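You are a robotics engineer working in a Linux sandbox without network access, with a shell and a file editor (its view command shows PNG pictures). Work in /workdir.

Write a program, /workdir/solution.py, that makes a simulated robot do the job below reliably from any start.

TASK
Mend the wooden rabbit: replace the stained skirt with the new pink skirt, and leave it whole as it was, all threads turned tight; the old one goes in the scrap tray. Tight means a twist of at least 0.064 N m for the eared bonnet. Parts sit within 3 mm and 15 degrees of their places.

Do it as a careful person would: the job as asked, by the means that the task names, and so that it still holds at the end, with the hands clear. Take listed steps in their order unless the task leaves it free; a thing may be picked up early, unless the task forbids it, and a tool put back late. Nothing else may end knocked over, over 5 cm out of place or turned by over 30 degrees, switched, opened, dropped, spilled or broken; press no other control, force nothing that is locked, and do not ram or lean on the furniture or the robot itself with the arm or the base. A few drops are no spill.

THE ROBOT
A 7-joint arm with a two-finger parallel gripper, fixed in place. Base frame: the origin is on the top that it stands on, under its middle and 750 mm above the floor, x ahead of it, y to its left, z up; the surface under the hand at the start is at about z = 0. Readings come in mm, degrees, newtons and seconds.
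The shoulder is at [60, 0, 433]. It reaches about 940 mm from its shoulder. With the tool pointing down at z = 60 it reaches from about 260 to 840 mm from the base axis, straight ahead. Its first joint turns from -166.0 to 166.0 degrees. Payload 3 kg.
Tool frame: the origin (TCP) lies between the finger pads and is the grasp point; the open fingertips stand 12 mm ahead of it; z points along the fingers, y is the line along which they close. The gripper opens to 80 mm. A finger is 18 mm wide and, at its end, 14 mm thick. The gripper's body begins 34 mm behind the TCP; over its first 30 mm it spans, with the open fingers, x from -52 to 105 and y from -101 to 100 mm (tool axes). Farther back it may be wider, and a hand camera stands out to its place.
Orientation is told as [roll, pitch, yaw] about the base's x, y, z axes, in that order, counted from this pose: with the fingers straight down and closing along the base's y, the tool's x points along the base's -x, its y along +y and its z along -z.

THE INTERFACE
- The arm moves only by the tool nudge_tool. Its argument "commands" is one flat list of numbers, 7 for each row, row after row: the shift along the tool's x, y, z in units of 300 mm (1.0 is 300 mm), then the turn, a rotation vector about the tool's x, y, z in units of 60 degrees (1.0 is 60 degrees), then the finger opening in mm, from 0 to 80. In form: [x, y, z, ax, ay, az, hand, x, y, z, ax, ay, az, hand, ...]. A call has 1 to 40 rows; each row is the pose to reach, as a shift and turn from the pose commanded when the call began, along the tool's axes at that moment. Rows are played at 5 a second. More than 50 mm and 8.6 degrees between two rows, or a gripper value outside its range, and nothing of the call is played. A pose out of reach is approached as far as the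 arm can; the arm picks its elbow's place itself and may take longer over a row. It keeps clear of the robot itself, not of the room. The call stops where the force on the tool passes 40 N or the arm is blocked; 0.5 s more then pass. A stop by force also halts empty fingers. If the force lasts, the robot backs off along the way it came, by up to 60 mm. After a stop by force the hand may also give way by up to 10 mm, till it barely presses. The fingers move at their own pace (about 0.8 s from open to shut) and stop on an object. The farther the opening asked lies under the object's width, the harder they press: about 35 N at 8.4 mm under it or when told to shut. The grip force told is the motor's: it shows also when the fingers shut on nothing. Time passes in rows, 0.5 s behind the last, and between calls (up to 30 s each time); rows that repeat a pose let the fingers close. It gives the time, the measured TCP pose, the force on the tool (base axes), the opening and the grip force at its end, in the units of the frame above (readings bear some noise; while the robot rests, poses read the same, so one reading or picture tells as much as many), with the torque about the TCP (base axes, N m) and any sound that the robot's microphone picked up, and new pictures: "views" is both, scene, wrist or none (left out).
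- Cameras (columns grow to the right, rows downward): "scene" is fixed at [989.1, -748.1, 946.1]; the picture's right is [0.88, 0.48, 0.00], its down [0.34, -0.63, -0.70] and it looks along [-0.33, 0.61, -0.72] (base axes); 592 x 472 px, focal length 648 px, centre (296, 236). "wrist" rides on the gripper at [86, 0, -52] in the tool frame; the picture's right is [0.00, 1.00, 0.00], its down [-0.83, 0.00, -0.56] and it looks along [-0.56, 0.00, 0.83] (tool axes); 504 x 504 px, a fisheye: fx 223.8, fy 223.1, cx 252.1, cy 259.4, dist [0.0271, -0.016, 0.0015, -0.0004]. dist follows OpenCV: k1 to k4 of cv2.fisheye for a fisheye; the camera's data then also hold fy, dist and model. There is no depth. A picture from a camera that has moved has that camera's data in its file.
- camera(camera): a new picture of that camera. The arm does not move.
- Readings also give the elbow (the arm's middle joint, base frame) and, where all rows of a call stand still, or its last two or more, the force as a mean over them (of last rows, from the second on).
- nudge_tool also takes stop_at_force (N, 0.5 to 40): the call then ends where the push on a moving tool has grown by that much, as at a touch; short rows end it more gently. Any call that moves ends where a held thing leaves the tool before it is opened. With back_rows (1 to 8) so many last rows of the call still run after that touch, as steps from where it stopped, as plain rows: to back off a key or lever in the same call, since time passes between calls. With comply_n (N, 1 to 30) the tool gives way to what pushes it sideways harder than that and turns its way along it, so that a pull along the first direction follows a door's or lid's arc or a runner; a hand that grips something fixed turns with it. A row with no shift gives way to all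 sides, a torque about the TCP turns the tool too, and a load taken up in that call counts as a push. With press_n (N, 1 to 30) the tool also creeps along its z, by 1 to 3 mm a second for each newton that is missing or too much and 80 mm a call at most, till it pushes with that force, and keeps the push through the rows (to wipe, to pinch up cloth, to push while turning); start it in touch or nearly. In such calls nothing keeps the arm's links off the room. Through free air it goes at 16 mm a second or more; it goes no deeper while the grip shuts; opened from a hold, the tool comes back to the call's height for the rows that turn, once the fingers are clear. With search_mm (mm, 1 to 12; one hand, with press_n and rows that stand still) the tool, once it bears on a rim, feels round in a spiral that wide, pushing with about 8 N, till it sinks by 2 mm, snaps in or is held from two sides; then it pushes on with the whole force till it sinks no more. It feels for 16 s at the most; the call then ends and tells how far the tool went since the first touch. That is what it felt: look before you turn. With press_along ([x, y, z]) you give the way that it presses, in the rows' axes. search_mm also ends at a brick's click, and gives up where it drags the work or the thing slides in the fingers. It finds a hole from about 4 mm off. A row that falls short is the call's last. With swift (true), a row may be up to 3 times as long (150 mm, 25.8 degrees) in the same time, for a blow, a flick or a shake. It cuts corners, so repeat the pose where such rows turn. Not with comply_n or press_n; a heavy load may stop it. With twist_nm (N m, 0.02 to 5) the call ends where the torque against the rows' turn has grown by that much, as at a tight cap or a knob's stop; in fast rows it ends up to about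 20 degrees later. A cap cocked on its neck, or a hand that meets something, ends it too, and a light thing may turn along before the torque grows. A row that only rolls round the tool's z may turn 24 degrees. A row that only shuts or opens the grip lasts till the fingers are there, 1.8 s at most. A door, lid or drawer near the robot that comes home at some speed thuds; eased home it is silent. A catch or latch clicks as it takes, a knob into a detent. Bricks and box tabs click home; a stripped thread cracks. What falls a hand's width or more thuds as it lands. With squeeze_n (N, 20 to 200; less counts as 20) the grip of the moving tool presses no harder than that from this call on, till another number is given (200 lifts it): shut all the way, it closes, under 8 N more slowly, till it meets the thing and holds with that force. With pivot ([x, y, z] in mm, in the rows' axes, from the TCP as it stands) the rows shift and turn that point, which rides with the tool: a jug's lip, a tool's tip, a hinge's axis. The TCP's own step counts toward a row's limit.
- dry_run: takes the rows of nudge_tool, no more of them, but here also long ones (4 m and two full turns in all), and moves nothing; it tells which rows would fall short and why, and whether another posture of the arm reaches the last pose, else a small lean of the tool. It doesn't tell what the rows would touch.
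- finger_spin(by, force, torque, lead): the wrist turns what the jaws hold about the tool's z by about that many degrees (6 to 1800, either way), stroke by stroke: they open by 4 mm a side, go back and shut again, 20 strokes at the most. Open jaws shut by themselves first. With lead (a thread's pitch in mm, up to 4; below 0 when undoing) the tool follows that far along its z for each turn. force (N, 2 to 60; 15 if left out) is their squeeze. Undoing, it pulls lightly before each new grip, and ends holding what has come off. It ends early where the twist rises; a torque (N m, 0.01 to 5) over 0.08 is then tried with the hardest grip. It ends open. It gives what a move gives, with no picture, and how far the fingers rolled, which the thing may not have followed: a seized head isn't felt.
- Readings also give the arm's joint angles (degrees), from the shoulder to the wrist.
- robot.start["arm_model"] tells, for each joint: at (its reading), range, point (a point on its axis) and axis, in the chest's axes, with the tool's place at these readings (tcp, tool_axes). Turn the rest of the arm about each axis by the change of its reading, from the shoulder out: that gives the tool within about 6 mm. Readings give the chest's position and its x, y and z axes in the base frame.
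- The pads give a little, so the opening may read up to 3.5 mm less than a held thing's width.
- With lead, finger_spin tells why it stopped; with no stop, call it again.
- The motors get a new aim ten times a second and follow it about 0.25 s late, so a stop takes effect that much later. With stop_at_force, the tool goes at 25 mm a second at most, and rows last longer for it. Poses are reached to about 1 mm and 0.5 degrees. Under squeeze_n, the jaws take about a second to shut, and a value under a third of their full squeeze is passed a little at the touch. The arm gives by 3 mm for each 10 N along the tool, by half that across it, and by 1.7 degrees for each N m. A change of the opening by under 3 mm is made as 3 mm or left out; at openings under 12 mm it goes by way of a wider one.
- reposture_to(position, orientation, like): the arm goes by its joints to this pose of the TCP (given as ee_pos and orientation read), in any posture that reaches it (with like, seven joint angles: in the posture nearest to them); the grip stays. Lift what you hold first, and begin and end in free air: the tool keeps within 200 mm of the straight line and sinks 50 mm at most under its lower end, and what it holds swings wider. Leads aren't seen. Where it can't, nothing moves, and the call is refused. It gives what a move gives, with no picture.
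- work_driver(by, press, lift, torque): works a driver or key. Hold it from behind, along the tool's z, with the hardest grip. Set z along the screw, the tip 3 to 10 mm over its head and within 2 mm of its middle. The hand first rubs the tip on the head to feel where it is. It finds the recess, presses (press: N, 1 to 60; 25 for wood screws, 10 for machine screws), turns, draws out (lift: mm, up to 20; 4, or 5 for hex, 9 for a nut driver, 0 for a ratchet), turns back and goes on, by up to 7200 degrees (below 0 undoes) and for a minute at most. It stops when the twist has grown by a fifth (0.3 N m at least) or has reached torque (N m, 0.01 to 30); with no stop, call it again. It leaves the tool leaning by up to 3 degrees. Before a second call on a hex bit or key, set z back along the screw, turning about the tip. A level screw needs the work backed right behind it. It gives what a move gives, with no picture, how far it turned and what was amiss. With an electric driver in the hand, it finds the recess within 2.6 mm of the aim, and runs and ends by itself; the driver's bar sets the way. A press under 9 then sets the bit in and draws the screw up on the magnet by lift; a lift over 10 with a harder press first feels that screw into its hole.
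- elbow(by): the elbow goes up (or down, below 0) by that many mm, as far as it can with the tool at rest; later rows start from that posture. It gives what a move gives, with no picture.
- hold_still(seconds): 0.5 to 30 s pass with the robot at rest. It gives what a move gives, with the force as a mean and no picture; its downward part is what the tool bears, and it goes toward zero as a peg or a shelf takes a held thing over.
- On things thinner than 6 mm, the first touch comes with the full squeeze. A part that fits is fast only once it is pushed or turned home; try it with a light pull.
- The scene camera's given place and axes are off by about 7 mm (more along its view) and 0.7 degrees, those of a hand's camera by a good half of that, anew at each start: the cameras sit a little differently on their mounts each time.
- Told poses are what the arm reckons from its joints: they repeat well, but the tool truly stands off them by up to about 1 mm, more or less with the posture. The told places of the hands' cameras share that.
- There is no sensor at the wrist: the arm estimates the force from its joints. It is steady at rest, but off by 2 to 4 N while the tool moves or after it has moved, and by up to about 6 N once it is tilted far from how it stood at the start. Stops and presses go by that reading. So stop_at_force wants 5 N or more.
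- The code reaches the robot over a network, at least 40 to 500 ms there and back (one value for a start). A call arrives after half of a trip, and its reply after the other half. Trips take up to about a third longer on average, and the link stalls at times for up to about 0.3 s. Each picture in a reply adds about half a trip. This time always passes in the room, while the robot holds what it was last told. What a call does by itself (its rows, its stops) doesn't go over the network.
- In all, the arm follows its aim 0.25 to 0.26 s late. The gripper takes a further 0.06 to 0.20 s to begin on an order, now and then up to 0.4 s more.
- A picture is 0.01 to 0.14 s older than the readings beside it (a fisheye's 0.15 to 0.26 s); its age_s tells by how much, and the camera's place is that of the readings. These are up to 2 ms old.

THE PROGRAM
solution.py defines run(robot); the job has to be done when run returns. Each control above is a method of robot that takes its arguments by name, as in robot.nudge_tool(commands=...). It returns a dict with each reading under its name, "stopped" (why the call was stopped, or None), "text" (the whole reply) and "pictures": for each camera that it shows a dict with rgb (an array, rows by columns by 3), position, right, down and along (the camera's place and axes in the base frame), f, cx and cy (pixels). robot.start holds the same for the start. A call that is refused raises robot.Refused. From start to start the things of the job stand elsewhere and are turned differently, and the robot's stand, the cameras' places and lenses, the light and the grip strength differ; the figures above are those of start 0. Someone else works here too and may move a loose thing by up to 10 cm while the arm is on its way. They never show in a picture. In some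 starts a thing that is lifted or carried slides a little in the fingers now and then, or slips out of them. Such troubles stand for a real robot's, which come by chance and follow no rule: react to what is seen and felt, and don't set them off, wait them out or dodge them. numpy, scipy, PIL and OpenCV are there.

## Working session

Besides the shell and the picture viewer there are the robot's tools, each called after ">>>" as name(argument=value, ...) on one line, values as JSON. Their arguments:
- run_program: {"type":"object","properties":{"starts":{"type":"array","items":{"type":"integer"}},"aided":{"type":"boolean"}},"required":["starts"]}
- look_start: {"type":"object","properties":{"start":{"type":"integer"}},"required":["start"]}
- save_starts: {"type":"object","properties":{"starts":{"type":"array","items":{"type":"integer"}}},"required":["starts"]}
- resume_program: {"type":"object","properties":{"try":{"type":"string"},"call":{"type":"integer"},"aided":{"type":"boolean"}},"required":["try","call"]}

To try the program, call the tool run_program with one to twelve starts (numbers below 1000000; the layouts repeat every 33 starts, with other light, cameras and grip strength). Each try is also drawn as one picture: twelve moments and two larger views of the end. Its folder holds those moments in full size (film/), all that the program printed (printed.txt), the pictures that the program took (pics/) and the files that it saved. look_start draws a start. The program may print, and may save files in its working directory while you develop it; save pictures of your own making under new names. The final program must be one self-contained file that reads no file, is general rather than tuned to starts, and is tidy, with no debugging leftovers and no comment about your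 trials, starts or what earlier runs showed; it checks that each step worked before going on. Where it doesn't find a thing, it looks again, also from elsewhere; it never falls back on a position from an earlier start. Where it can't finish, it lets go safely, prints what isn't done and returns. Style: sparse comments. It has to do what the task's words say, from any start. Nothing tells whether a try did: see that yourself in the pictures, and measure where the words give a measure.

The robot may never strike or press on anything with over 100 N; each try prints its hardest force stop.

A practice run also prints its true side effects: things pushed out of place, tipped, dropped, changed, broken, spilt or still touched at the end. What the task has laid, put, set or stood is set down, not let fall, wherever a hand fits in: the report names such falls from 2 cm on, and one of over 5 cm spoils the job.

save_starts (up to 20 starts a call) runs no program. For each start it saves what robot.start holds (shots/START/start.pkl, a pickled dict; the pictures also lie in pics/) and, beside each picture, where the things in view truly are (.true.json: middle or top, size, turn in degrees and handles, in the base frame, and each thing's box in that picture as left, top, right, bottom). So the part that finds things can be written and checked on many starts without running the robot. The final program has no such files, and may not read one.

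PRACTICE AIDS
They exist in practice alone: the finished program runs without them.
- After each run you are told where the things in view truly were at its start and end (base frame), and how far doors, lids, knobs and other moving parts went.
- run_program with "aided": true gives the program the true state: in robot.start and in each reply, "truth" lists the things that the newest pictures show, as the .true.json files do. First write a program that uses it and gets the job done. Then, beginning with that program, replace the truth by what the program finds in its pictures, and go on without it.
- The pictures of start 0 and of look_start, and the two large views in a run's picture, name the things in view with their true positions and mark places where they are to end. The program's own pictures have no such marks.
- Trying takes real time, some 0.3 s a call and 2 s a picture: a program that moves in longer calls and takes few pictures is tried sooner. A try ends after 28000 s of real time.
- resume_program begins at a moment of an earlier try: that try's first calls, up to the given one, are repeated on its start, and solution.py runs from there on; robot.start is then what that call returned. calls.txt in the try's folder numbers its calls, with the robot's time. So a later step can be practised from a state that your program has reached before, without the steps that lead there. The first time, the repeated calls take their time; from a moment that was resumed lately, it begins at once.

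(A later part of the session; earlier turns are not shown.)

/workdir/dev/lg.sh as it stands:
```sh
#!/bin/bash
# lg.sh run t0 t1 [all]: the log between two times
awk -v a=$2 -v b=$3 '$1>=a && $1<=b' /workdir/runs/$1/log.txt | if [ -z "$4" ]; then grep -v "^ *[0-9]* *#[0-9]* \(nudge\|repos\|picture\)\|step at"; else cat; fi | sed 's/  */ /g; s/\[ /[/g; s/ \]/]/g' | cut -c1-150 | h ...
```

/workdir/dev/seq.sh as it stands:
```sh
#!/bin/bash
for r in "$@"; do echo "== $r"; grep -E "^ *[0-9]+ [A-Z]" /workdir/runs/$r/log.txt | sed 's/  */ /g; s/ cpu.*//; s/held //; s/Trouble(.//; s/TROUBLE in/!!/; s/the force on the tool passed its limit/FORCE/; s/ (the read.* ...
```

>>> run_program(starts=[15,48,63,96,8,10,11,13,7,12], aided=true)

```text
start 15: the program ran to its end; ended at 1212 s after 599 calls; force stops 0; side effects: none; picture: runs/041_start15/film.png
truly, at the start (base frame, mm): rabbit stand middle [269.0, 188.0, 86.0], turned 52.0 degrees; pink skirt middle [146.0, 225.0, 25.0], turned -22.0 degrees; blue bodice middle [272.0, 186.0, 91.0], turned 52.0 degrees; ruff collar middle [269.0, 188.0, 115.0], turned 52.0 degrees; wooden rabbit head middle [272.0, 185.0, 140.0], turned 52.0 degrees; eared bonnet middle [269.0, 188.0, 194.0], turned 52.0 degrees; stained skirt middle [269.0, 188.0, 47.0], turned 52.0 degrees; scrap tray top [343.0, 329.0, 4.0], turned 45.0 degrees; scrap tray middle [343.0, 329.0, 11.0], turned 45.0 degrees
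truly, at the end (base frame, mm): rabbit stand middle [265.0, 185.0, 86.0], turned 66.0 degrees; pink skirt middle [265.0, 186.0, 47.0], turned -6.0 degrees; blue bodice middle [134.0, 94.0, 19.0], turned -21.0 degrees; ruff collar middle [447.0, 297.0, 5.0], turned -61.0 degrees; wooden rabbit head middle [343.0, 468.0, 20.0], turned 90.0 degrees; eared bonnet middle [428.0, 387.0, 33.0], turned 40.0 degrees; stained skirt middle [348.0, 306.0, 29.0], turned -29.0 degrees; scrap tray top [343.0, 329.0, 4.0], turned 45.0 degrees; scrap tray middle [343.0, 329.0, 11.0], turned 45.0 degrees
truly, parts that move: doll ear turns from -60 (shut) to 60 (open) degrees: 0.1 at the start, 0.1 to 0.1 on the way, 0.1 at the end; doll ear turns from -60 (shut) to 60 (open) degrees: 0.1 at the start, 0.1 to 0.1 on the way, 0.1 at the end; doll ear turns from -60 (shut) to 60 (open) degrees: 0.1 at the start, 0.1 to 0.1 on the way, 0.1 at the end; far doll arm turns from -40 (shut) to 170 (open) degrees: 0 at the start, 0 to 0 on the way, 0 at the end
Setback: the bodice is not where it was.
Setback: the bodice is not in sight.
Setback: the bodice is not in sight.
Setback: the bodice is not in sight.
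Setback: the bodice is not in sight.
Setback: the bodice is not in sight.
Setback: the bodice is not in sight.
Giving up: too much went wrong.
Not done: the bodice is not on the rabbit; the collar is not on the rabbit; the head is not on the rabbit; the bonnet is not on the rabbit; the bonnet is not tight.

start 48: the program ran to its end; ended at 1362 s after 722 calls; force stops 0; side effects: none; picture: runs/041_start48/film.png
truly, at the start (base frame, mm): rabbit stand middle [269.0, 188.0, 86.0], turned 52.0 degrees; pink skirt middle [146.0, 225.0, 25.0], turned -22.0 degrees; blue bodice middle [272.0, 186.0, 91.0], turned 52.0 degrees; ruff collar middle [269.0, 188.0, 115.0], turned 52.0 degrees; wooden rabbit head middle [272.0, 185.0, 140.0], turned 52.0 degrees; eared bonnet middle [269.0, 188.0, 194.0], turned 52.0 degrees; stained skirt middle [269.0, 188.0, 47.0], turned 52.0 degrees; scrap tray top [343.0, 329.0, 4.0], turned 45.0 degrees; ball of yarn middle [104.0, 486.0, 104.0], turned -115.0 degrees; ball of yarn middle [105.0, 392.0, 49.0], turned -128.0 degrees; ball of yarn middle [198.0, 513.0, 55.0], turned 54.0 degrees; ball of yarn middle [16.0, 459.0, 53.0], turned 65.0 degrees; wicker basket middle [113.0, 481.0, 43.0], turned -127.0 degrees; ball of yarn middle [111.0, 578.0, 48.0], turned -139.0 degrees; scrap tray middle [343.0, 329.0, 11.0], turned 45.0 degrees; doll ear middle [-188.0, 455.0, 224.0], turned to 0.1 degrees (shut -60.0, open 60.0)
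truly, at the end (base frame, mm): rabbit stand middle [272.0, 192.0, 86.0], turned 46.0 degrees; pink skirt middle [272.0, 193.0, 47.0], turned -4.0 degrees; blue bodice middle [275.0, 190.0, 91.0], turned 46.0 degrees; ruff collar middle [273.0, 193.0, 115.0], turned 52.0 degrees; wooden rabbit head middle [275.0, 190.0, 140.0], turned 46.0 degrees; eared bonnet middle [272.0, 192.0, 194.0], turned 45.0 degrees; stained skirt middle [348.0, 306.0, 29.0], turned 6.0 degrees; scrap tray top [343.0, 328.0, 4.0], turned 45.0 degrees; scrap tray middle [343.0, 328.0, 11.0], turned 45.0 degrees
truly, parts that move: doll ear turns from -60 (shut) to 60 (open) degrees: 0.1 at the start, 0.1 to 0.1 on the way, 0.1 at the end; doll ear turns from -60 (shut) to 60 (open) degrees: 0.1 at the start, 0.1 to 0.1 on the way, 0.1 at the end; doll ear turns from -60 (shut) to 60 (open) degrees: 0.1 at the start, 0.1 to 0.1 on the way, 0.1 at the end; far doll arm turns from -40 (shut) to 170 (open) degrees: 0 at the start, 0 to 0 on the way, 0 at the end
Setback: the bonnet is not tight yet.

start 63: the program ran to its end; ended at 1219 s after 617 calls; force stops 0; side effects: bunny head on the floor; bunny scrap was pushed out of place; bunny skirt old is still touched; bunny scrap is still touched; picture: runs/041_start63/film.png
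truly, at the start (base frame, mm): rabbit stand middle [298.0, -76.0, 86.0], turned -10.0 degrees; pink skirt middle [271.0, 37.0, 25.0], turned -109.0 degrees; blue bodice middle [297.0, -80.0, 91.0], turned -10.0 degrees; ruff collar middle [298.0, -76.0, 115.0], turned -10.0 degrees; wooden rabbit head middle [297.0, -80.0, 140.0], turned -10.0 degrees; eared bonnet middle [298.0, -76.0, 194.0], turned -10.0 degrees; stained skirt middle [298.0, -76.0, 47.0], turned -10.0 degrees; scrap tray top [525.0, -10.0, 4.0], turned 0.0 degrees; doll ear middle [237.0, 381.0, 224.0], turned to 0.1 degrees (shut -60.0, open 60.0); ball of yarn middle [467.0, 270.0, 104.0], turned -160.0 degrees; doll ear middle [240.0, 454.0, 224.0], turned to 0.1 degrees (shut -60.0, open 60.0); ball of yarn middle [386.0, 313.0, 53.0], turned 20.0 degrees; ball of yarn middle [401.0, 202.0, 49.0], turned -173.0 degrees; ball of yarn middle [553.0, 223.0, 55.0], turned 9.0 degrees; wicker basket middle [470.0, 260.0, 43.0], turned -172.0 degrees; ball of yarn middle [537.0, 330.0, 48.0], turned 176.0 degrees
truly, at the end (base frame, mm): rabbit stand middle [299.0, -78.0, 86.0], turned -6.0 degrees; pink skirt middle [271.0, 37.0, 25.0], turned -109.0 degrees; blue bodice middle [396.0, 73.0, 19.0], turned -75.0 degrees; ruff collar middle [359.0, 14.0, 5.0], turned -33.0 degrees; eared bonnet middle [228.0, 123.0, 33.0], turned 160.0 degrees; stained skirt middle [412.0, -56.0, 35.0], turned 172.0 degrees; scrap tray top [374.0, -63.0, 16.0], turned 160.0 degrees; scrap tray middle [375.0, -64.0, 23.0], turned 160.0 degrees; ball of yarn middle [401.0, 202.0, 49.0], turned -173.0 degrees; ball of yarn middle [553.0, 223.0, 55.0], turned 9.0 degrees; wicker basket middle [470.0, 260.0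, 43.0], turned -172.0 degrees; ball of yarn middle [467.0, 270.0, 104.0], turned -160.0 degrees; ball of yarn middle [386.0, 313.0, 53.0], turned 20.0 degrees; ball of yarn middle [537.0, 330.0, 48.0], turned 176.0 degrees
truly, parts that move: doll ear turns from -60 (shut) to 60 (open) degrees: 0.1 at the start, 0.1 to 0.1 on the way, 0.1 at the end; doll ear turns from -60 (shut) to 60 (open) degrees: 0.1 at the start, 0.1 to 0.1 on the way, 0.1 at the end; doll ear turns from -60 (shut) to 60 (open) degrees: 0.1 at the start, 0.1 to 0.1 on the way, 0.1 at the end; far doll arm turns from -40 (shut) to 170 (open) degrees: 0 at the start, 0 to 0 on the way, 0 at the end
Setback: the stained skirt is not where it was.
Setback: the part slipped in the fingers.
Setback: the fingers missed the stained skirt.
Setback: the part slipped in the fingers.
Setback: the tray is not where it was.
Setback: the tray is not in sight.
Setback: the tray is not in sight.
Setback: the tray is not in sight.
Setback: the tray is not in sight.
Setback: the tray is not in sight.
Setback: the tray is not in sight.
Giving up: too much went wrong.
Setback while clearing the hand: the part would not go down.
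Setback while clearing the hand: the tray is not where it was.
Setback while clearing the hand: the part would not go down.
Not done: the pink skirt is not on the rabbit; the bodice is not on the rabbit; the collar is not on the rabbit; the head is not on the rabbit; the bonnet is not on the rabbit; the stained skirt is not in the tray; the bonnet is not tight.

start 96: the program ran to its end; ended at 1723 s after 990 calls; force stops 0; side effects: none; picture: runs/041_start96/film.png
truly, at the start (base frame, mm): rabbit stand middle [298.0, -76.0, 86.0], turned -10.0 degrees; pink skirt middle [271.0, 37.0, 25.0], turned -109.0 degrees; blue bodice middle [297.0, -80.0, 91.0], turned -10.0 degrees; ruff collar middle [298.0, -76.0, 115.0], turned -10.0 degrees; wooden rabbit head middle [297.0, -80.0, 140.0], turned -10.0 degrees; eared bonnet middle [298.0, -76.0, 194.0], turned -10.0 degrees; stained skirt middle [298.0, -76.0, 47.0], turned -10.0 degrees; scrap tray top [525.0, -10.0, 4.0], turned 0.0 degrees; scrap tray middle [525.0, -10.0, 11.0], turned 0.0 degrees
truly, at the end (base frame, mm): rabbit stand middle [298.0, -75.0, 86.0], turned -20.0 degrees; pink skirt middle [298.0, -75.0, 47.0], turned 120.0 degrees; blue bodice middle [297.0, -78.0, 91.0], turned -20.0 degrees; ruff collar middle [298.0, -76.0, 115.0], turned -18.0 degrees; wooden rabbit head middle [297.0, -78.0, 140.0], turned -20.0 degrees; eared bonnet middle [298.0, -75.0, 194.0], turned -21.0 degrees; stained skirt middle [534.0, -23.0, 29.0], turned -54.0 degrees; scrap tray top [525.0, -10.0, 4.0], turned 0.0 degrees; scrap tray middle [525.0, -10.0, 11.0], turned 0.0 degrees
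truly, parts that move: doll ear turns from -60 (shut) to 60 (open) degrees: 0.1 at the start, 0.1 to 0.1 on the way, 0.1 at the end; doll ear turns from -60 (shut) to 60 (open) degrees: 0.1 at the start, 0.1 to 0.1 on the way, 0.1 at the end; doll ear turns from -60 (shut) to 60 (open) degrees: 0.1 at the start, 0.1 to 0.1 on the way, 0.1 at the end; far doll arm turns from -40 (shut) to 170 (open) degrees: 0 at the start, 0 to 0 on the way, 0 at the end

start 8: the program ran to its end; ended at 1188 s after 579 calls; force stops 0; side effects: none; picture: runs/041_start8/film.png
truly, at the start (base frame, mm): rabbit stand middle [332.0, -31.0, 86.0], turned -16.0 degrees; pink skirt middle [261.0, 160.0, 25.0], turned 66.0 degrees; blue bodice middle [331.0, -34.0, 91.0], turned -16.0 degrees; ruff collar middle [332.0, -31.0, 115.0], turned -16.0 degrees; wooden rabbit head middle [331.0, -34.0, 140.0], turned -16.0 degrees; eared bonnet middle [332.0, -31.0, 194.0], turned -16.0 degrees; stained skirt middle [332.0, -31.0, 47.0], turned -16.0 degrees; scrap tray top [575.0, -10.0, 4.0], turned 0.0 degrees; doll ear middle [287.0, 381.0, 224.0], turned to 0.1 degrees (shut -60.0, open 60.0); ball of yarn middle [517.0, 270.0, 104.0], turned -160.0 degrees; doll ear middle [290.0, 454.0, 224.0], turned to 0.1 degrees (shut -60.0, open 60.0); ball of yarn middle [436.0, 313.0, 53.0], turned 20.0 degrees; ball of yarn middle [451.0, 202.0, 49.0], turned -173.0 degrees; wicker basket middle [520.0, 260.0, 43.0], turned -172.0 degrees; ball of yarn middle [603.0, 223.0, 55.0], turned 9.0 degrees; ball of yarn middle [587.0, 330.0, 48.0], turned 176.0 degrees
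truly, at the end (base frame, mm): rabbit stand middle [331.0, -29.0, 86.0], turned -25.0 degrees; pink skirt middle [331.0, -29.0, 47.0], turned -12.0 degrees; blue bodice middle [330.0, -33.0, 91.0], turned -26.0 degrees; ruff collar middle [332.0, -29.0, 115.0], turned -26.0 degrees; wooden rabbit head middle [330.0, -32.0, 140.0], turned -25.0 degrees; eared bonnet middle [331.0, -29.0, 194.0], turned -26.0 degrees; stained skirt middle [587.0, 8.0, 29.0], turned 32.0 degrees; scrap tray top [575.0, -10.0, 4.0], turned 0.0 degrees; scrap tray middle [575.0, -10.0, 11.0], turned 0.0 degrees; ball of yarn middle [451.0, 202.0, 49.0], turned -173.0 degrees; ball of yarn middle [517.0, 270.0, 104.0], turned -160.0 degrees; ball of yarn middle [603.0, 223.0, 55.0], turned 9.0 degrees; wicker basket middle [520.0, 260.0, 43.0], turned -172.0 degrees; ball of yarn middle [436.0, 313.0, 53.0], turned 20.0 degrees; doll ear middle [287.0, 381.0, 224.0], turned to 0.1 degrees (shut -60.0, open 60.0)
truly, parts that move: doll ear turns from -60 (shut) to 60 (open) degrees: 0.1 at the start, 0.1 to 0.1 on the way, 0.1 at the end; doll ear turns from -60 (shut) to 60 (open) degrees: 0.1 at the start, 0.1 to 0.1 on the way, 0.1 at the end; doll ear turns from -60 (shut) to 60 (open) degrees: 0.1 at the start, 0.1 to 0.1 on the way, 0.1 at the end; far doll arm turns from -40 (shut) to 170 (open) degrees: 0 at the start, 0 to 0 on the way, 0 at the end; near doll arm turns from -40 (shut) to 170 (open) degrees: 0 at the start, 0 to 0 on the way, 0 at the end

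start 10: the program ran to its end; ended at 1089 s after 571 calls; force stops 0; side effects: none; picture: runs/041_start10/film.png
truly, at the start (base frame, mm): rabbit stand middle [342.0, -2.0, 86.0], turned -36.0 degrees; pink skirt middle [172.0, 69.0, 25.0], turned -104.0 degrees; blue bodice middle [340.0, -5.0, 91.0], turned -36.0 degrees; ruff collar middle [342.0, -2.0, 115.0], turned -36.0 degrees; wooden rabbit head middle [340.0, -5.0, 140.0], turned -36.0 degrees; eared bonnet middle [342.0, -2.0, 194.0], turned -36.0 degrees; stained skirt middle [342.0, -2.0, 47.0], turned -36.0 degrees; scrap tray top [525.0, -10.0, 4.0], turned 0.0 degrees; scrap tray middle [525.0, -10.0, 11.0], turned 0.0 degrees; ball of yarn middle [401.0, 202.0, 49.0], turned -173.0 degrees; ball of yarn middle [467.0, 270.0, 104.0], turned -160.0 degrees; ball of yarn middle [553.0, 223.0, 55.0], turned 9.0 degrees; wicker basket middle [470.0, 260.0, 43.0], turned -172.0 degrees; ball of yarn middle [386.0, 313.0, 53.0], turned 20.0 degrees; ball of yarn middle [537.0, 330.0, 48.0], turned 176.0 degrees
truly, at the end (base frame, mm): rabbit stand middle [343.0, -4.0, 86.0], turned -44.0 degrees; pink skirt middle [343.0, -4.0, 47.0], turned 170.0 degrees; blue bodice middle [340.0, -7.0, 91.0], turned -44.0 degrees; ruff collar middle [344.0, -4.0, 115.0], turned -45.0 degrees; wooden rabbit head middle [341.0, -6.0, 140.0], turned -45.0 degrees; eared bonnet middle [343.0, -4.0, 194.0], turned -44.0 degrees; stained skirt middle [523.0, -11.0, 29.0], turned -173.0 degrees; scrap tray top [525.0, -10.0, 4.0], turned 0.0 degrees; ball of yarn middle [467.0, 270.0, 104.0], turned -160.0 degrees; ball of yarn middle [401.0, 202.0, 49.0], turned -173.0 degrees; ball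 of yarn middle [553.0, 223.0, 55.0], turned 9.0 degrees; doll ear middle [237.0, 381.0, 224.0], turned to 0.1 degrees (shut -60.0, open 60.0); wicker basket middle [470.0, 260.0, 43.0], turned -172.0 degrees; ball of yarn middle [386.0, 313.0, 53.0], turned 20.0 degrees; ball of yarn middle [537.0, 330.0, 48.0], turned 176.0 degrees; scrap tray middle [525.0, -10.0, 11.0], turned 0.0 degrees
truly, parts that move: doll ear turns from -60 (shut) to 60 (open) degrees: 0.1 at the start, 0.1 to 0.1 on the way, 0.1 at the end; doll ear turns from -60 (shut) to 60 (open) degrees: 0.1 at the start, 0.1 to 0.1 on the way, 0.1 at the end; doll ear turns from -60 (shut) to 60 (open) degrees: 0.1 at the start, 0.1 to 0.1 on the way, 0.1 at the end; far doll arm turns from -40 (shut) to 170 (open) degrees: 0 at the start, 0 to 0 on the way, 0 at the end

start 11: the program ran to its end; ended at 997 s after 577 calls; force stops 0; side effects: none; picture: runs/041_start11/film.png
truly, at the start (base frame, mm): rabbit stand middle [28.0, -265.0, 86.0], turned -68.0 degrees; pink skirt middle [-50.0, -462.0, 25.0], turned 9.0 degrees; blue bodice middle [24.0, -266.0, 91.0], turned -68.0 degrees; ruff collar middle [28.0, -265.0, 115.0], turned -68.0 degrees; wooden rabbit head middle [24.0, -266.0, 140.0], turned -68.0 degrees; eared bonnet middle [28.0, -265.0, 194.0], turned -68.0 degrees; stained skirt middle [28.0, -265.0, 47.0], turned -68.0 degrees; scrap tray top [-10.0, -575.0, 4.0], turned -90.0 degrees; scrap tray middle [-10.0, -575.0, 11.0], turned -90.0 degrees; ball of yarn middle [202.0, -451.0, 49.0], turned 97.0 degrees
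truly, at the end (base frame, mm): rabbit stand middle [27.0, -265.0, 86.0], turned -79.0 degrees; pink skirt middle [28.0, -265.0, 47.0], turned 131.0 degrees; blue bodice middle [24.0, -266.0, 91.0], turned -79.0 degrees; ruff collar middle [27.0, -266.0, 115.0], turned -75.0 degrees; wooden rabbit head middle [24.0, -267.0, 140.0], turned -79.0 degrees; eared bonnet middle [27.0, -265.0, 194.0], turned -79.0 degrees; stained skirt middle [-29.0, -585.0, 29.0], turned -140.0 degrees; scrap tray top [-10.0, -575.0, 4.0], turned -90.0 degrees; doll ear middle [381.0, -287.0, 224.0], turned to 0.1 degrees (shut -60.0, open 60.0); ball of yarn middle [202.0, -451.0, 49.0], turned 97.0 degrees; ball of yarn middle [271.0, -517.0, 104.0], turned 110.0 degrees; doll ear middle [455.0, -289.0, 224.0], turned to 0.1 degrees (shut -60.0, open 60.0); ball of yarn middle [313.0, -436.0, 53.0], turned -70.0 degrees; far doll arm middle [353.0, -241.0, 67.0], turned to 0.0 degrees (shut -40.0, open 170.0); wicker basket middle [260.0, -520.0, 43.0], turned 98.0 degrees; felt rabbit doll middle [420.0, -239.0, 106.0], turned 90.0 degrees
truly, parts that move: doll ear turns from -60 (shut) to 60 (open) degrees: 0.1 at the start, 0.1 to 0.1 on the way, 0.1 at the end; doll ear turns from -60 (shut) to 60 (open) degrees: 0.1 at the start, 0.1 to 0.1 on the way, 0.1 at the end; doll ear turns from -60 (shut) to 60 (open) degrees: 0.1 at the start, 0.1 to 0.1 on the way, 0.1 at the end; far doll arm turns from -40 (shut) to 170 (open) degrees: 0 at the start, 0 to 0 on the way, 0 at the end

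start 13: the program ran to its end; ended at 1046 s after 567 calls; force stops 0; side effects: none; picture: runs/041_start13/film.png
truly, at the start (base frame, mm): rabbit stand middle [405.0, 10.0, 86.0], turned -39.0 degrees; pink skirt middle [216.0, -70.0, 25.0], turned 156.0 degrees; blue bodice middle [402.0, 7.0, 91.0], turned -39.0 degrees; ruff collar middle [405.0, 10.0, 115.0], turned -39.0 degrees; wooden rabbit head middle [402.0, 7.0, 140.0], turned -39.0 degrees; eared bonnet middle [405.0, 10.0, 194.0], turned -39.0 degrees; stained skirt middle [405.0, 10.0, 47.0], turned -39.0 degrees; scrap tray top [575.0, -10.0, 4.0], turned 0.0 degrees; doll ear middle [287.0, 381.0, 224.0], turned to 0.1 degrees (shut -60.0, open 60.0); ball of yarn middle [517.0, 270.0, 104.0], turned -160.0 degrees; ball of yarn middle [451.0, 202.0, 49.0], turned -173.0 degrees; doll ear middle [290.0, 454.0, 224.0], turned to 0.1 degrees (shut -60.0, open 60.0); ball of yarn middle [436.0, 313.0, 53.0], turned 20.0 degrees; wicker basket middle [520.0, 260.0, 43.0], turned -172.0 degrees; ball of yarn middle [603.0, 223.0, 55.0], turned 9.0 degrees; far doll arm middle [241.0, 353.0, 67.0], turned to 0.0 degrees (shut -40.0, open 170.0)
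truly, at the end (base frame, mm): rabbit stand middle [405.0, 13.0, 86.0], turned -44.0 degrees; pink skirt middle [405.0, 13.0, 47.0], turned 148.0 degrees; blue bodice middle [402.0, 10.0, 91.0], turned -44.0 degrees; ruff collar middle [406.0, 12.0, 115.0], turned -47.0 degrees; wooden rabbit head middle [403.0, 9.0, 140.0], turned -44.0 degrees; eared bonnet middle [405.0, 13.0, 194.0], turned -44.0 degrees; stained skirt middle [586.0, -24.0, 29.0], turned -42.0 degrees; scrap tray top [575.0, -10.0, 4.0], turned 0.0 degrees; scrap tray middle [575.0, -10.0, 11.0], turned 0.0 degrees; ball of yarn middle [517.0, 270.0, 104.0], turned -160.0 degrees; ball of yarn middle [451.0, 202.0, 49.0], turned -173.0 degrees; ball of yarn middle [603.0, 223.0, 55.0], turned 9.0 degrees; wicker basket middle [520.0, 260.0, 43.0], turned -172.0 degrees; ball of yarn middle [436.0, 313.0, 53.0], turned 20.0 degrees; ball of yarn middle [587.0, 330.0, 48.0], turned 176.0 degrees; doll ear middle [287.0, 381.0, 224.0], turned to 0.1 degrees (shut -60.0, open 60.0)
truly, parts that move: doll ear turns from -60 (shut) to 60 (open) degrees: 0.1 at the start, 0.1 to 0.1 on the way, 0.1 at the end; doll ear turns from -60 (shut) to 60 (open) degrees: 0.1 at the start, 0.1 to 0.1 on the way, 0.1 at the end; far doll arm turns from -40 (shut) to 170 (open) degrees: 0 at the start, 0 to 0 on the way, 0 at the end; doll ear turns from -60 (shut) to 60 (open) degrees: 0.1 at the start, 0.1 to 0.1 on the way, 0.1 at the end

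start 7: the program ran to its end; ended at 1549 s after 665 calls; force stops 0; side effects: none; picture: runs/041_start7/film.png
truly, at the start (base frame, mm): rabbit stand middle [408.0, -72.0, 86.0], turned 8.0 degrees; pink skirt middle [395.0, 54.0, 25.0], turned -40.0 degrees; blue bodice middle [409.0, -76.0, 91.0], turned 8.0 degrees; ruff collar middle [408.0, -72.0, 115.0], turned 8.0 degrees; wooden rabbit head middle [409.0, -76.0, 140.0], turned 8.0 degrees; eared bonnet middle [408.0, -72.0, 194.0], turned 8.0 degrees; stained skirt middle [408.0, -72.0, 47.0], turned 8.0 degrees; scrap tray top [575.0, -10.0, 4.0], turned 0.0 degrees
truly, at the end (base frame, mm): rabbit stand middle [407.0, -69.0, 86.0], turned 3.0 degrees; pink skirt middle [407.0, -70.0, 47.0], turned 69.0 degrees; blue bodice middle [406.0, -73.0, 91.0], turned 3.0 degrees; ruff collar middle [407.0, -70.0, 115.0], turned -6.0 degrees; wooden rabbit head middle [407.0, -73.0, 140.0], turned 2.0 degrees; eared bonnet middle [407.0, -69.0, 194.0], turned 4.0 degrees; stained skirt middle [580.0, -19.0, 29.0], turned 46.0 degrees; scrap tray top [575.0, -10.0, 4.0], turned 0.0 degrees; scrap tray middle [575.0, -10.0, 11.0], turned 0.0 degrees; ball of yarn middle [451.0, 202.0, 49.0], turned -173.0 degrees; ball of yarn middle [517.0, 270.0, 104.0], turned -160.0 degrees; ball of yarn middle [603.0, 223.0, 55.0], turned 9.0 degrees; wicker basket middle [520.0, 260.0, 43.0], turned -172.0 degrees
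truly, parts that move: doll ear turns from -60 (shut) to 60 (open) degrees: 0.1 at the start, 0.1 to 0.1 on the way, 0.1 at the end; doll ear turns from -60 (shut) to 60 (open) degrees: 0.1 at the start, 0.1 to 0.1 on the way, 0.1 at the end; far doll arm turns from -40 (shut) to 170 (open) degrees: 0 at the start, 0 to 0 on the way, 0 at the end; doll ear turns from -60 (shut) to 60 (open) degrees: 0.1 at the start, 0.1 to 0.1 on the way, 0.1 at the end; doll leg turns from -12 (shut) to 85 (open) degrees: -0.1 at the start, -0.1 to -0.1 on the way, -0.1 at the end
Setback: the part slipped in the fingers.

start 12: the program ran to its end; ended at 1660 s after 759 calls; force stops 0; side effects: none; picture: runs/041_start12/film.png
truly, at the start (base frame, mm): rabbit stand middle [716.0, -28.0, 86.0], turned 85.0 degrees; pink skirt middle [596.0, -4.0, 25.0], turned 35.0 degrees; blue bodice middle [720.0, -29.0, 91.0], turned 85.0 degrees; ruff collar middle [716.0, -28.0, 115.0], turned 85.0 degrees; wooden rabbit head middle [720.0, -29.0, 140.0], turned 85.0 degrees; eared bonnet middle [716.0, -28.0, 194.0], turned 85.0 degrees; stained skirt middle [716.0, -28.0, 47.0], turned 85.0 degrees; scrap tray top [660.0, 125.0, 4.0], turned 90.0 degrees; doll ear middle [269.0, -163.0, 224.0], turned to 0.1 degrees (shut -60.0, open 60.0); doll ear middle [195.0, -161.0, 224.0], turned to 0.1 degrees (shut -60.0, open 60.0); felt rabbit doll middle [230.0, -211.0, 106.0], turned -90.0 degrees; far doll arm middle [297.0, -209.0, 67.0], turned to 0.0 degrees (shut -40.0, open 170.0); pink ribbon roll middle [351.0, -336.0, 19.0], turned -90.0 degrees; lace roll middle [335.0, -299.0, 18.0], turned -90.0 degrees; grey ribbon roll middle [310.0, -285.0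, 20.0], turned -90.0 degrees; doll skirt middle [227.0, -235.0, 50.0], its own corners [[177.0, -216.0, 6.0], [168.0, -348.0, 36.0], [268.0, -344.0, 33.0], [278.0, -169.0, 11.0]], 49% lying open
truly, at the end (base frame, mm): rabbit stand middle [720.0, -27.0, 86.0], turned 77.0 degrees; pink skirt middle [721.0, -27.0, 47.0], turned -164.0 degrees; blue bodice middle [724.0, -28.0, 91.0], turned 76.0 degrees; ruff collar middle [720.0, -27.0, 115.0], turned 75.0 degrees; wooden rabbit head middle [724.0, -28.0, 140.0], turned 75.0 degrees; eared bonnet middle [720.0, -27.0, 194.0], turned 79.0 degrees; stained skirt middle [646.0, 115.0, 29.0], turned 37.0 degrees; scrap tray top [660.0, 125.0, 4.0], turned 90.0 degrees; ball of yarn middle [448.0, 1.0, 49.0], turned -83.0 degrees; doll ear middle [269.0, -163.0, 224.0], turned to 0.1 degrees (shut -60.0, open 60.0); ball of yarn middle [379.0, 67.0, 104.0], turned -70.0 degrees; scrap tray middle [660.0, 125.0, 11.0], turned 90.0 degrees; ball of yarn middle [337.0, -14.0, 53.0], turned 110.0 degrees; far doll arm middle [297.0, -209.0, 67.0], turned to 0.0 degrees (shut -40.0, open 170.0)
truly, parts that move: doll ear turns from -60 (shut) to 60 (open) degrees: 0.1 at the start, 0.1 to 0.1 on the way, 0.1 at the end; doll ear turns from -60 (shut) to 60 (open) degrees: 0.1 at the start, 0.1 to 0.1 on the way, 0.1 at the end; far doll arm turns from -40 (shut) to 170 (open) degrees: 0 at the start, 0 to 0 on the way, 0 at the end; doll ear turns from -60 (shut) to 60 (open) degrees: 0.1 at the start, 0.1 to 0.1 on the way, 0.1 at the end; doll leg turns from -12 (shut) to 85 (open) degrees: -0.1 at the start, -0.1 to -0.1 on the way, -0.1 at the end
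Setback: the part slipped in the fingers.
Setback: the bonnet is not where it was.
```

```bash
cd /workdir; N=1300 dev/seq.sh 041_start63 041_start15 041_start96 041_start48
```

```text
== 041_start63
 0 SURVEY; 58 TAKE_OFF bonnet; 167 PARK bonnet; 218 INSPECT; 241 TAKE_OFF head; 276 PARK head; 333 TAKE_OFF collar; 362 PARK collar; 390 TAKE_OFF bodice; 418 PARK bodice; 456 TAKE_OFF old; 491 SCRAP old; 530 !! scrap the old is not where it was'); 537 FIND old; 572 FETCH old; 605 !! fetch Slip('the part slipped in the fing; 615 FIND old; 649 FETCH old; 676 !! fetch the fingers missed the old'); 688 FIND old; 723 FETCH old; 758 !! fetch Slip('the part slipped in the fing; 768 FIND old; 806 FETCH old; 842 SCRAP old; 861 !! scrap the tray is not where it was'); 867 FIND tray old; 912 !! find the tray is not in sight'); 915 FIND tray old; 951 !! find the tray is not in sight'); 954 FIND tray old; 994 !! find the tray is not in sight'); 996 FIND tray old; 1032 !! find the tray is not in sight'); 1035 FIND tray old; 1074 !! find the tray is not in sight'); 1076 FIND tray old; 1112 !! find the tray is not in sight'); 1112 GIVE_UP old; 1114 PARK old; 1152 !! park the part would not go down'); 1162 SCRAP old; 1181 !! scrap the tray is not where it was'); 1186 PARK old; 1219 !! park the part would not go down'); 1219 END;

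== 041_start15
 0 SURVEY; 65 DRAG pink; 101 FIND pink; 140 TAKE_OFF bonnet; 259 PARK bonnet; 311 INSPECT; 334 TAKE_OFF head; 370 PARK head; 442 TAKE_OFF collar; 473 PARK collar; 514 TAKE_OFF bodice; 548 PARK bodice; 590 TAKE_OFF old; 628 SCRAP old; 675 FETCH pink; 704 PARK pink; 771 FETCH pink; 802 PUT_ON pink; 849 FETCH bodice; 863 !! fetch the bodice is not where it was'); 875 FIND bodice; 917 !! find the bodice is not in sight'); 924 FIND bodice; 1010 !! find the bodice is not in sight'); 1017 FIND bodice; 1056 !! find the bodice is not in sight'); 1063 FIND bodice; 1103 !! find the bodice is not in sight'); 1110 FIND bodice; 1152 !! find the bodice is not in sight'); 1158 FIND bodice; 1199 !! find the bodice is not in sight'); 1199 GIVE_UP; 1212 END;

== 041_start96
 0 SURVEY; 57 TAKE_OFF bonnet; 161 PARK bonnet; 213 INSPECT; 231 TAKE_OFF head; 266 PARK head; 308 TAKE_OFF collar; 336 PARK collar; 362 TAKE_OFF bodice; 390 PARK bodice; 425 TAKE_OFF old; 458 SCRAP old; 492 FETCH pink; 519 PARK pink; 572 FETCH pink; 596 PUT_ON pink; 637 FETCH bodice; 658 PUT_ON bodice; 704 FETCH collar; 726 PUT_ON collar; 757 FETCH head; 779 PUT_ON head; 837 INSPECT; 855 FETCH bonnet; 881 PUT_ON bonnet; 882 PARK bonnet; 914 FIND bonnet; 949 FETCH bonnet; 978 PUT_ON bonnet; 979 PARK bonnet; 1011 FIND bonnet; 1046 FETCH bonnet; 1077 PUT_ON bonnet; 1078 PARK bonnet; 1098 FIND bonnet; 1135 FETCH bonnet; 1166 PUT_ON bonnet; 1167 PARK bonnet; 1188 FIND bonnet; 1224 FETCH bonnet; 1253 PUT_ON bonnet; 1254 PARK bonnet; 1275 FIND bonnet; 1310 FETCH bonnet; 1341 PUT_ON bonnet; 1342 PARK bonnet; 1363 FIND bonnet; 1398 FETCH bonnet; 1429 PUT_ON bonnet; 1430 PARK bonnet; 1450 FIND bonnet; 1486 FETCH bonnet; 1517 PUT_ON bonnet; 1648 INSPECT; 1668 TIGHTEN; 1703 INSPECT; 1723 END;

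== 041_start48
 0 SURVEY; 64 DRAG pink; 97 FIND pink; 134 TAKE_OFF bonnet; 243 PARK bonnet; 301 INSPECT; 321 TAKE_OFF head; 351 PARK head; 403 TAKE_OFF collar; 433 PARK collar; 474 TAKE_OFF bodice; 505 PARK bodice; 545 TAKE_OFF old; 579 SCRAP old; 617 FETCH pink; 644 PARK pink; 705 FETCH pink; 731 PUT_ON pink; 774 FETCH bodice; 800 PUT_ON bodice; 850 FETCH collar; 877 PUT_ON collar; 926 FETCH head; 951 PUT_ON head; 997 INSPECT; 1016 FETCH bonnet; 1043 PUT_ON bonnet; 1171 INSPECT; 1191 TURN_BACK; 1225 INSPECT; 1245 TIGHTEN; 1280 INSPECT; 1305 !! tighten the bonnet is not tight yet'); 1312 TIGHTEN; 1343 INSPECT; 1362 END;
```

```bash
cd /workdir; N=44 dev/lg.sh 041_start63 491 612 | cut -c1-130; N=30 dev/lg.sh 041_start63 505 535 all | grep "#" | cut -c1-120
```

```text
 491 SCRAP held stained skirt cpu 61
 492 check_grip 1.32 0s stained skirt at [311 -148 195] err [-0.6 -0.9 -0.7] f -96 df -0 tilt 1/0
 509 went way 0 of 181 cost 3.5 heading 54 dip 55 dq [0 0 0 0 0 0 0]
 510 locate 1.62 0s tray at [524.2 -10.9 0.] f-0
 516 locate 1.61 0s tray at [524.2 -10.6 0.] f-0
 530 TROUBLE in scrap Trouble('the stained skirt is not where it was')
 530 RECOVER cpu 62
 537 FIND stained skirt cpu 62
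 540 went way 46 of 596 cost -3.7 heading 60 dip 55 dq [2 0 -2 0 0 0 0]
 546 went way 384 of 596 cost -6.2 heading -120 dip 55 dq [0 0 0 0 0 0 0]
 549 went way 330 of 596 cost -5.2 heading 180 dip 60 dq [0 0 0 0 0 0 0]
 550 locate 1.42 0s stand at [298 -78 0] err [-1.4 -0.2 0.] f -96 df -0 tilt 0/0
 550 seated 0.00 0s stained skirt at [297 -78 24] err [-214.6 -49.2 19.9] f -147 df 148 tilt 0/0
 558 went way 66 of 226 cost -3.4 heading 60 dip 55 dq [2 0 -2 0 1 0 0]
 563 went way 29 of 226 cost -5.6 heading 120 dip 90 dq [0 0 0 0 0 0 0]
 567 went way 53 of 226 cost -4.9 heading -150 dip 90 dq [1 0 -1 0 1 0 -1]
 570 went way 15 of 226 cost -3.4 heading 180 dip 90 dq [1 0 -1 0 2 0 -1]
 572 lying 1.34 4s stained skirt at [512 -30 4] err [-0.5 -1. 0.] f -147 df 152 tilt 0/0
 572 FETCH stained skirt cpu 70
 583 went way 0 of 207 cost 7.0 heading -19 dip 78 dq [0 0 0 0 0 0 0]
 586 locate 1.42 0s stained skirt at [511 -29 4] err [-0.6 -0.1 0.] f -147 df 152 tilt 0/0
 592 locate 1.37 0s stained skirt at [512 -29 4] err [-0.5 -0.1 0.] f -147 df 152 tilt 0/0
 605 TROUBLE in fetch Slip('the part slipped in the fingers')
 605 RECOVER held stained skirt cpu 74
 505 #246 nudge 9 [494.5, 13.2, 147.8] F [-1.7, 2.4, -1.0] Tz -0.09 w 54.6 [-12 21 3 143 83 43 25] 
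 506 #247 repos 0 [494.3, 13.4, 147.8] F [-1.8, 2.3, -1.0] Tz -0.09 w 54.6 [-12 21 3 143 83 43 25] 
 508 #248 nudge 8 [524.9, -11.9, 149.8] F [0.3, -0.1, -0.8] Tz 0.13 w 54.6 [-8 21 4 140 92 28 34] 
 509 #249 repos 0 [525.0, -12.1, 149.9] F [0.4, -0.2, -0.8] Tz 0.13 w 54.6 [-8 21 4 140 92 28 34] 
 510 #251 picture 39
 512 #252 nudge 1 [525.1, -11.9, 149.8] F [0.2, -0.2, -0.7] Tz -0.01 w 54.6 [-8 21 4 140 92 28 34] 
 515 #253 nudge 12 f7 [524.8, -11.9, 92.5] F [0.3, 0.3, -1.0] Tz 0.0 w 54.6 [-8 31 4 135 100 28 24] 
 516 #255 picture 40
 518 #256 nudge 1 [524.7, -11.9, 92.6] F [0.1, 0.5, -1.2] Tz -0.02 w 54.6 [-8 31 4 135 100 28 24] 
 520 #257 nudge 9 f7 [525.3, -11.5, 49.1] F [-1.0, 1.9, -1.0] Tz -0.18 w 54.6 [-8 39 3 130 105 29 17] 
 521 #258 nudge 1 f7 [525.3, -11.6, 47.6] F [-1.5, 1.5, -0.9] Tz -0.04 w 54.6 [-8 39 3 130 105 29 17] 
 523 #259 nudge 20 f5 [524.8, -11.9, 37.3] F [-0.3, -0.1, 0.5] Tz 0.07 w 54.6 [-8 41 3 129 106 29 16] stopped in row 8: 
 524 #260 nudge 1 [524.8, -11.8, 37.3] F [-0.1, -0.1, 0.4] Tz 0.08 w 62.7 [-8 41 3 129 106 29 16] 
 527 #261 nudge 9 f7 [524.8, -12.2, 80.4] F [-1.7, -0.1, -0.1] Tz -0.08 w 62.7 [-8 33 4 134 102 28 22] 
 528 #262 nudge 3 [524.1, -12.4, 149.7] F [0.0, -0.9, -0.2] Tz -0.04 w 62.7 [-8 21 4 140 92 28 34] 
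 530 #264 picture 41
 533 #266 nudge 1 [524.3, -12.4, 149.5] F [-0.1, -0.9, 0.1] Tz -0.05 w 65.7 [-8 21 4 140 92 28 34] 
```

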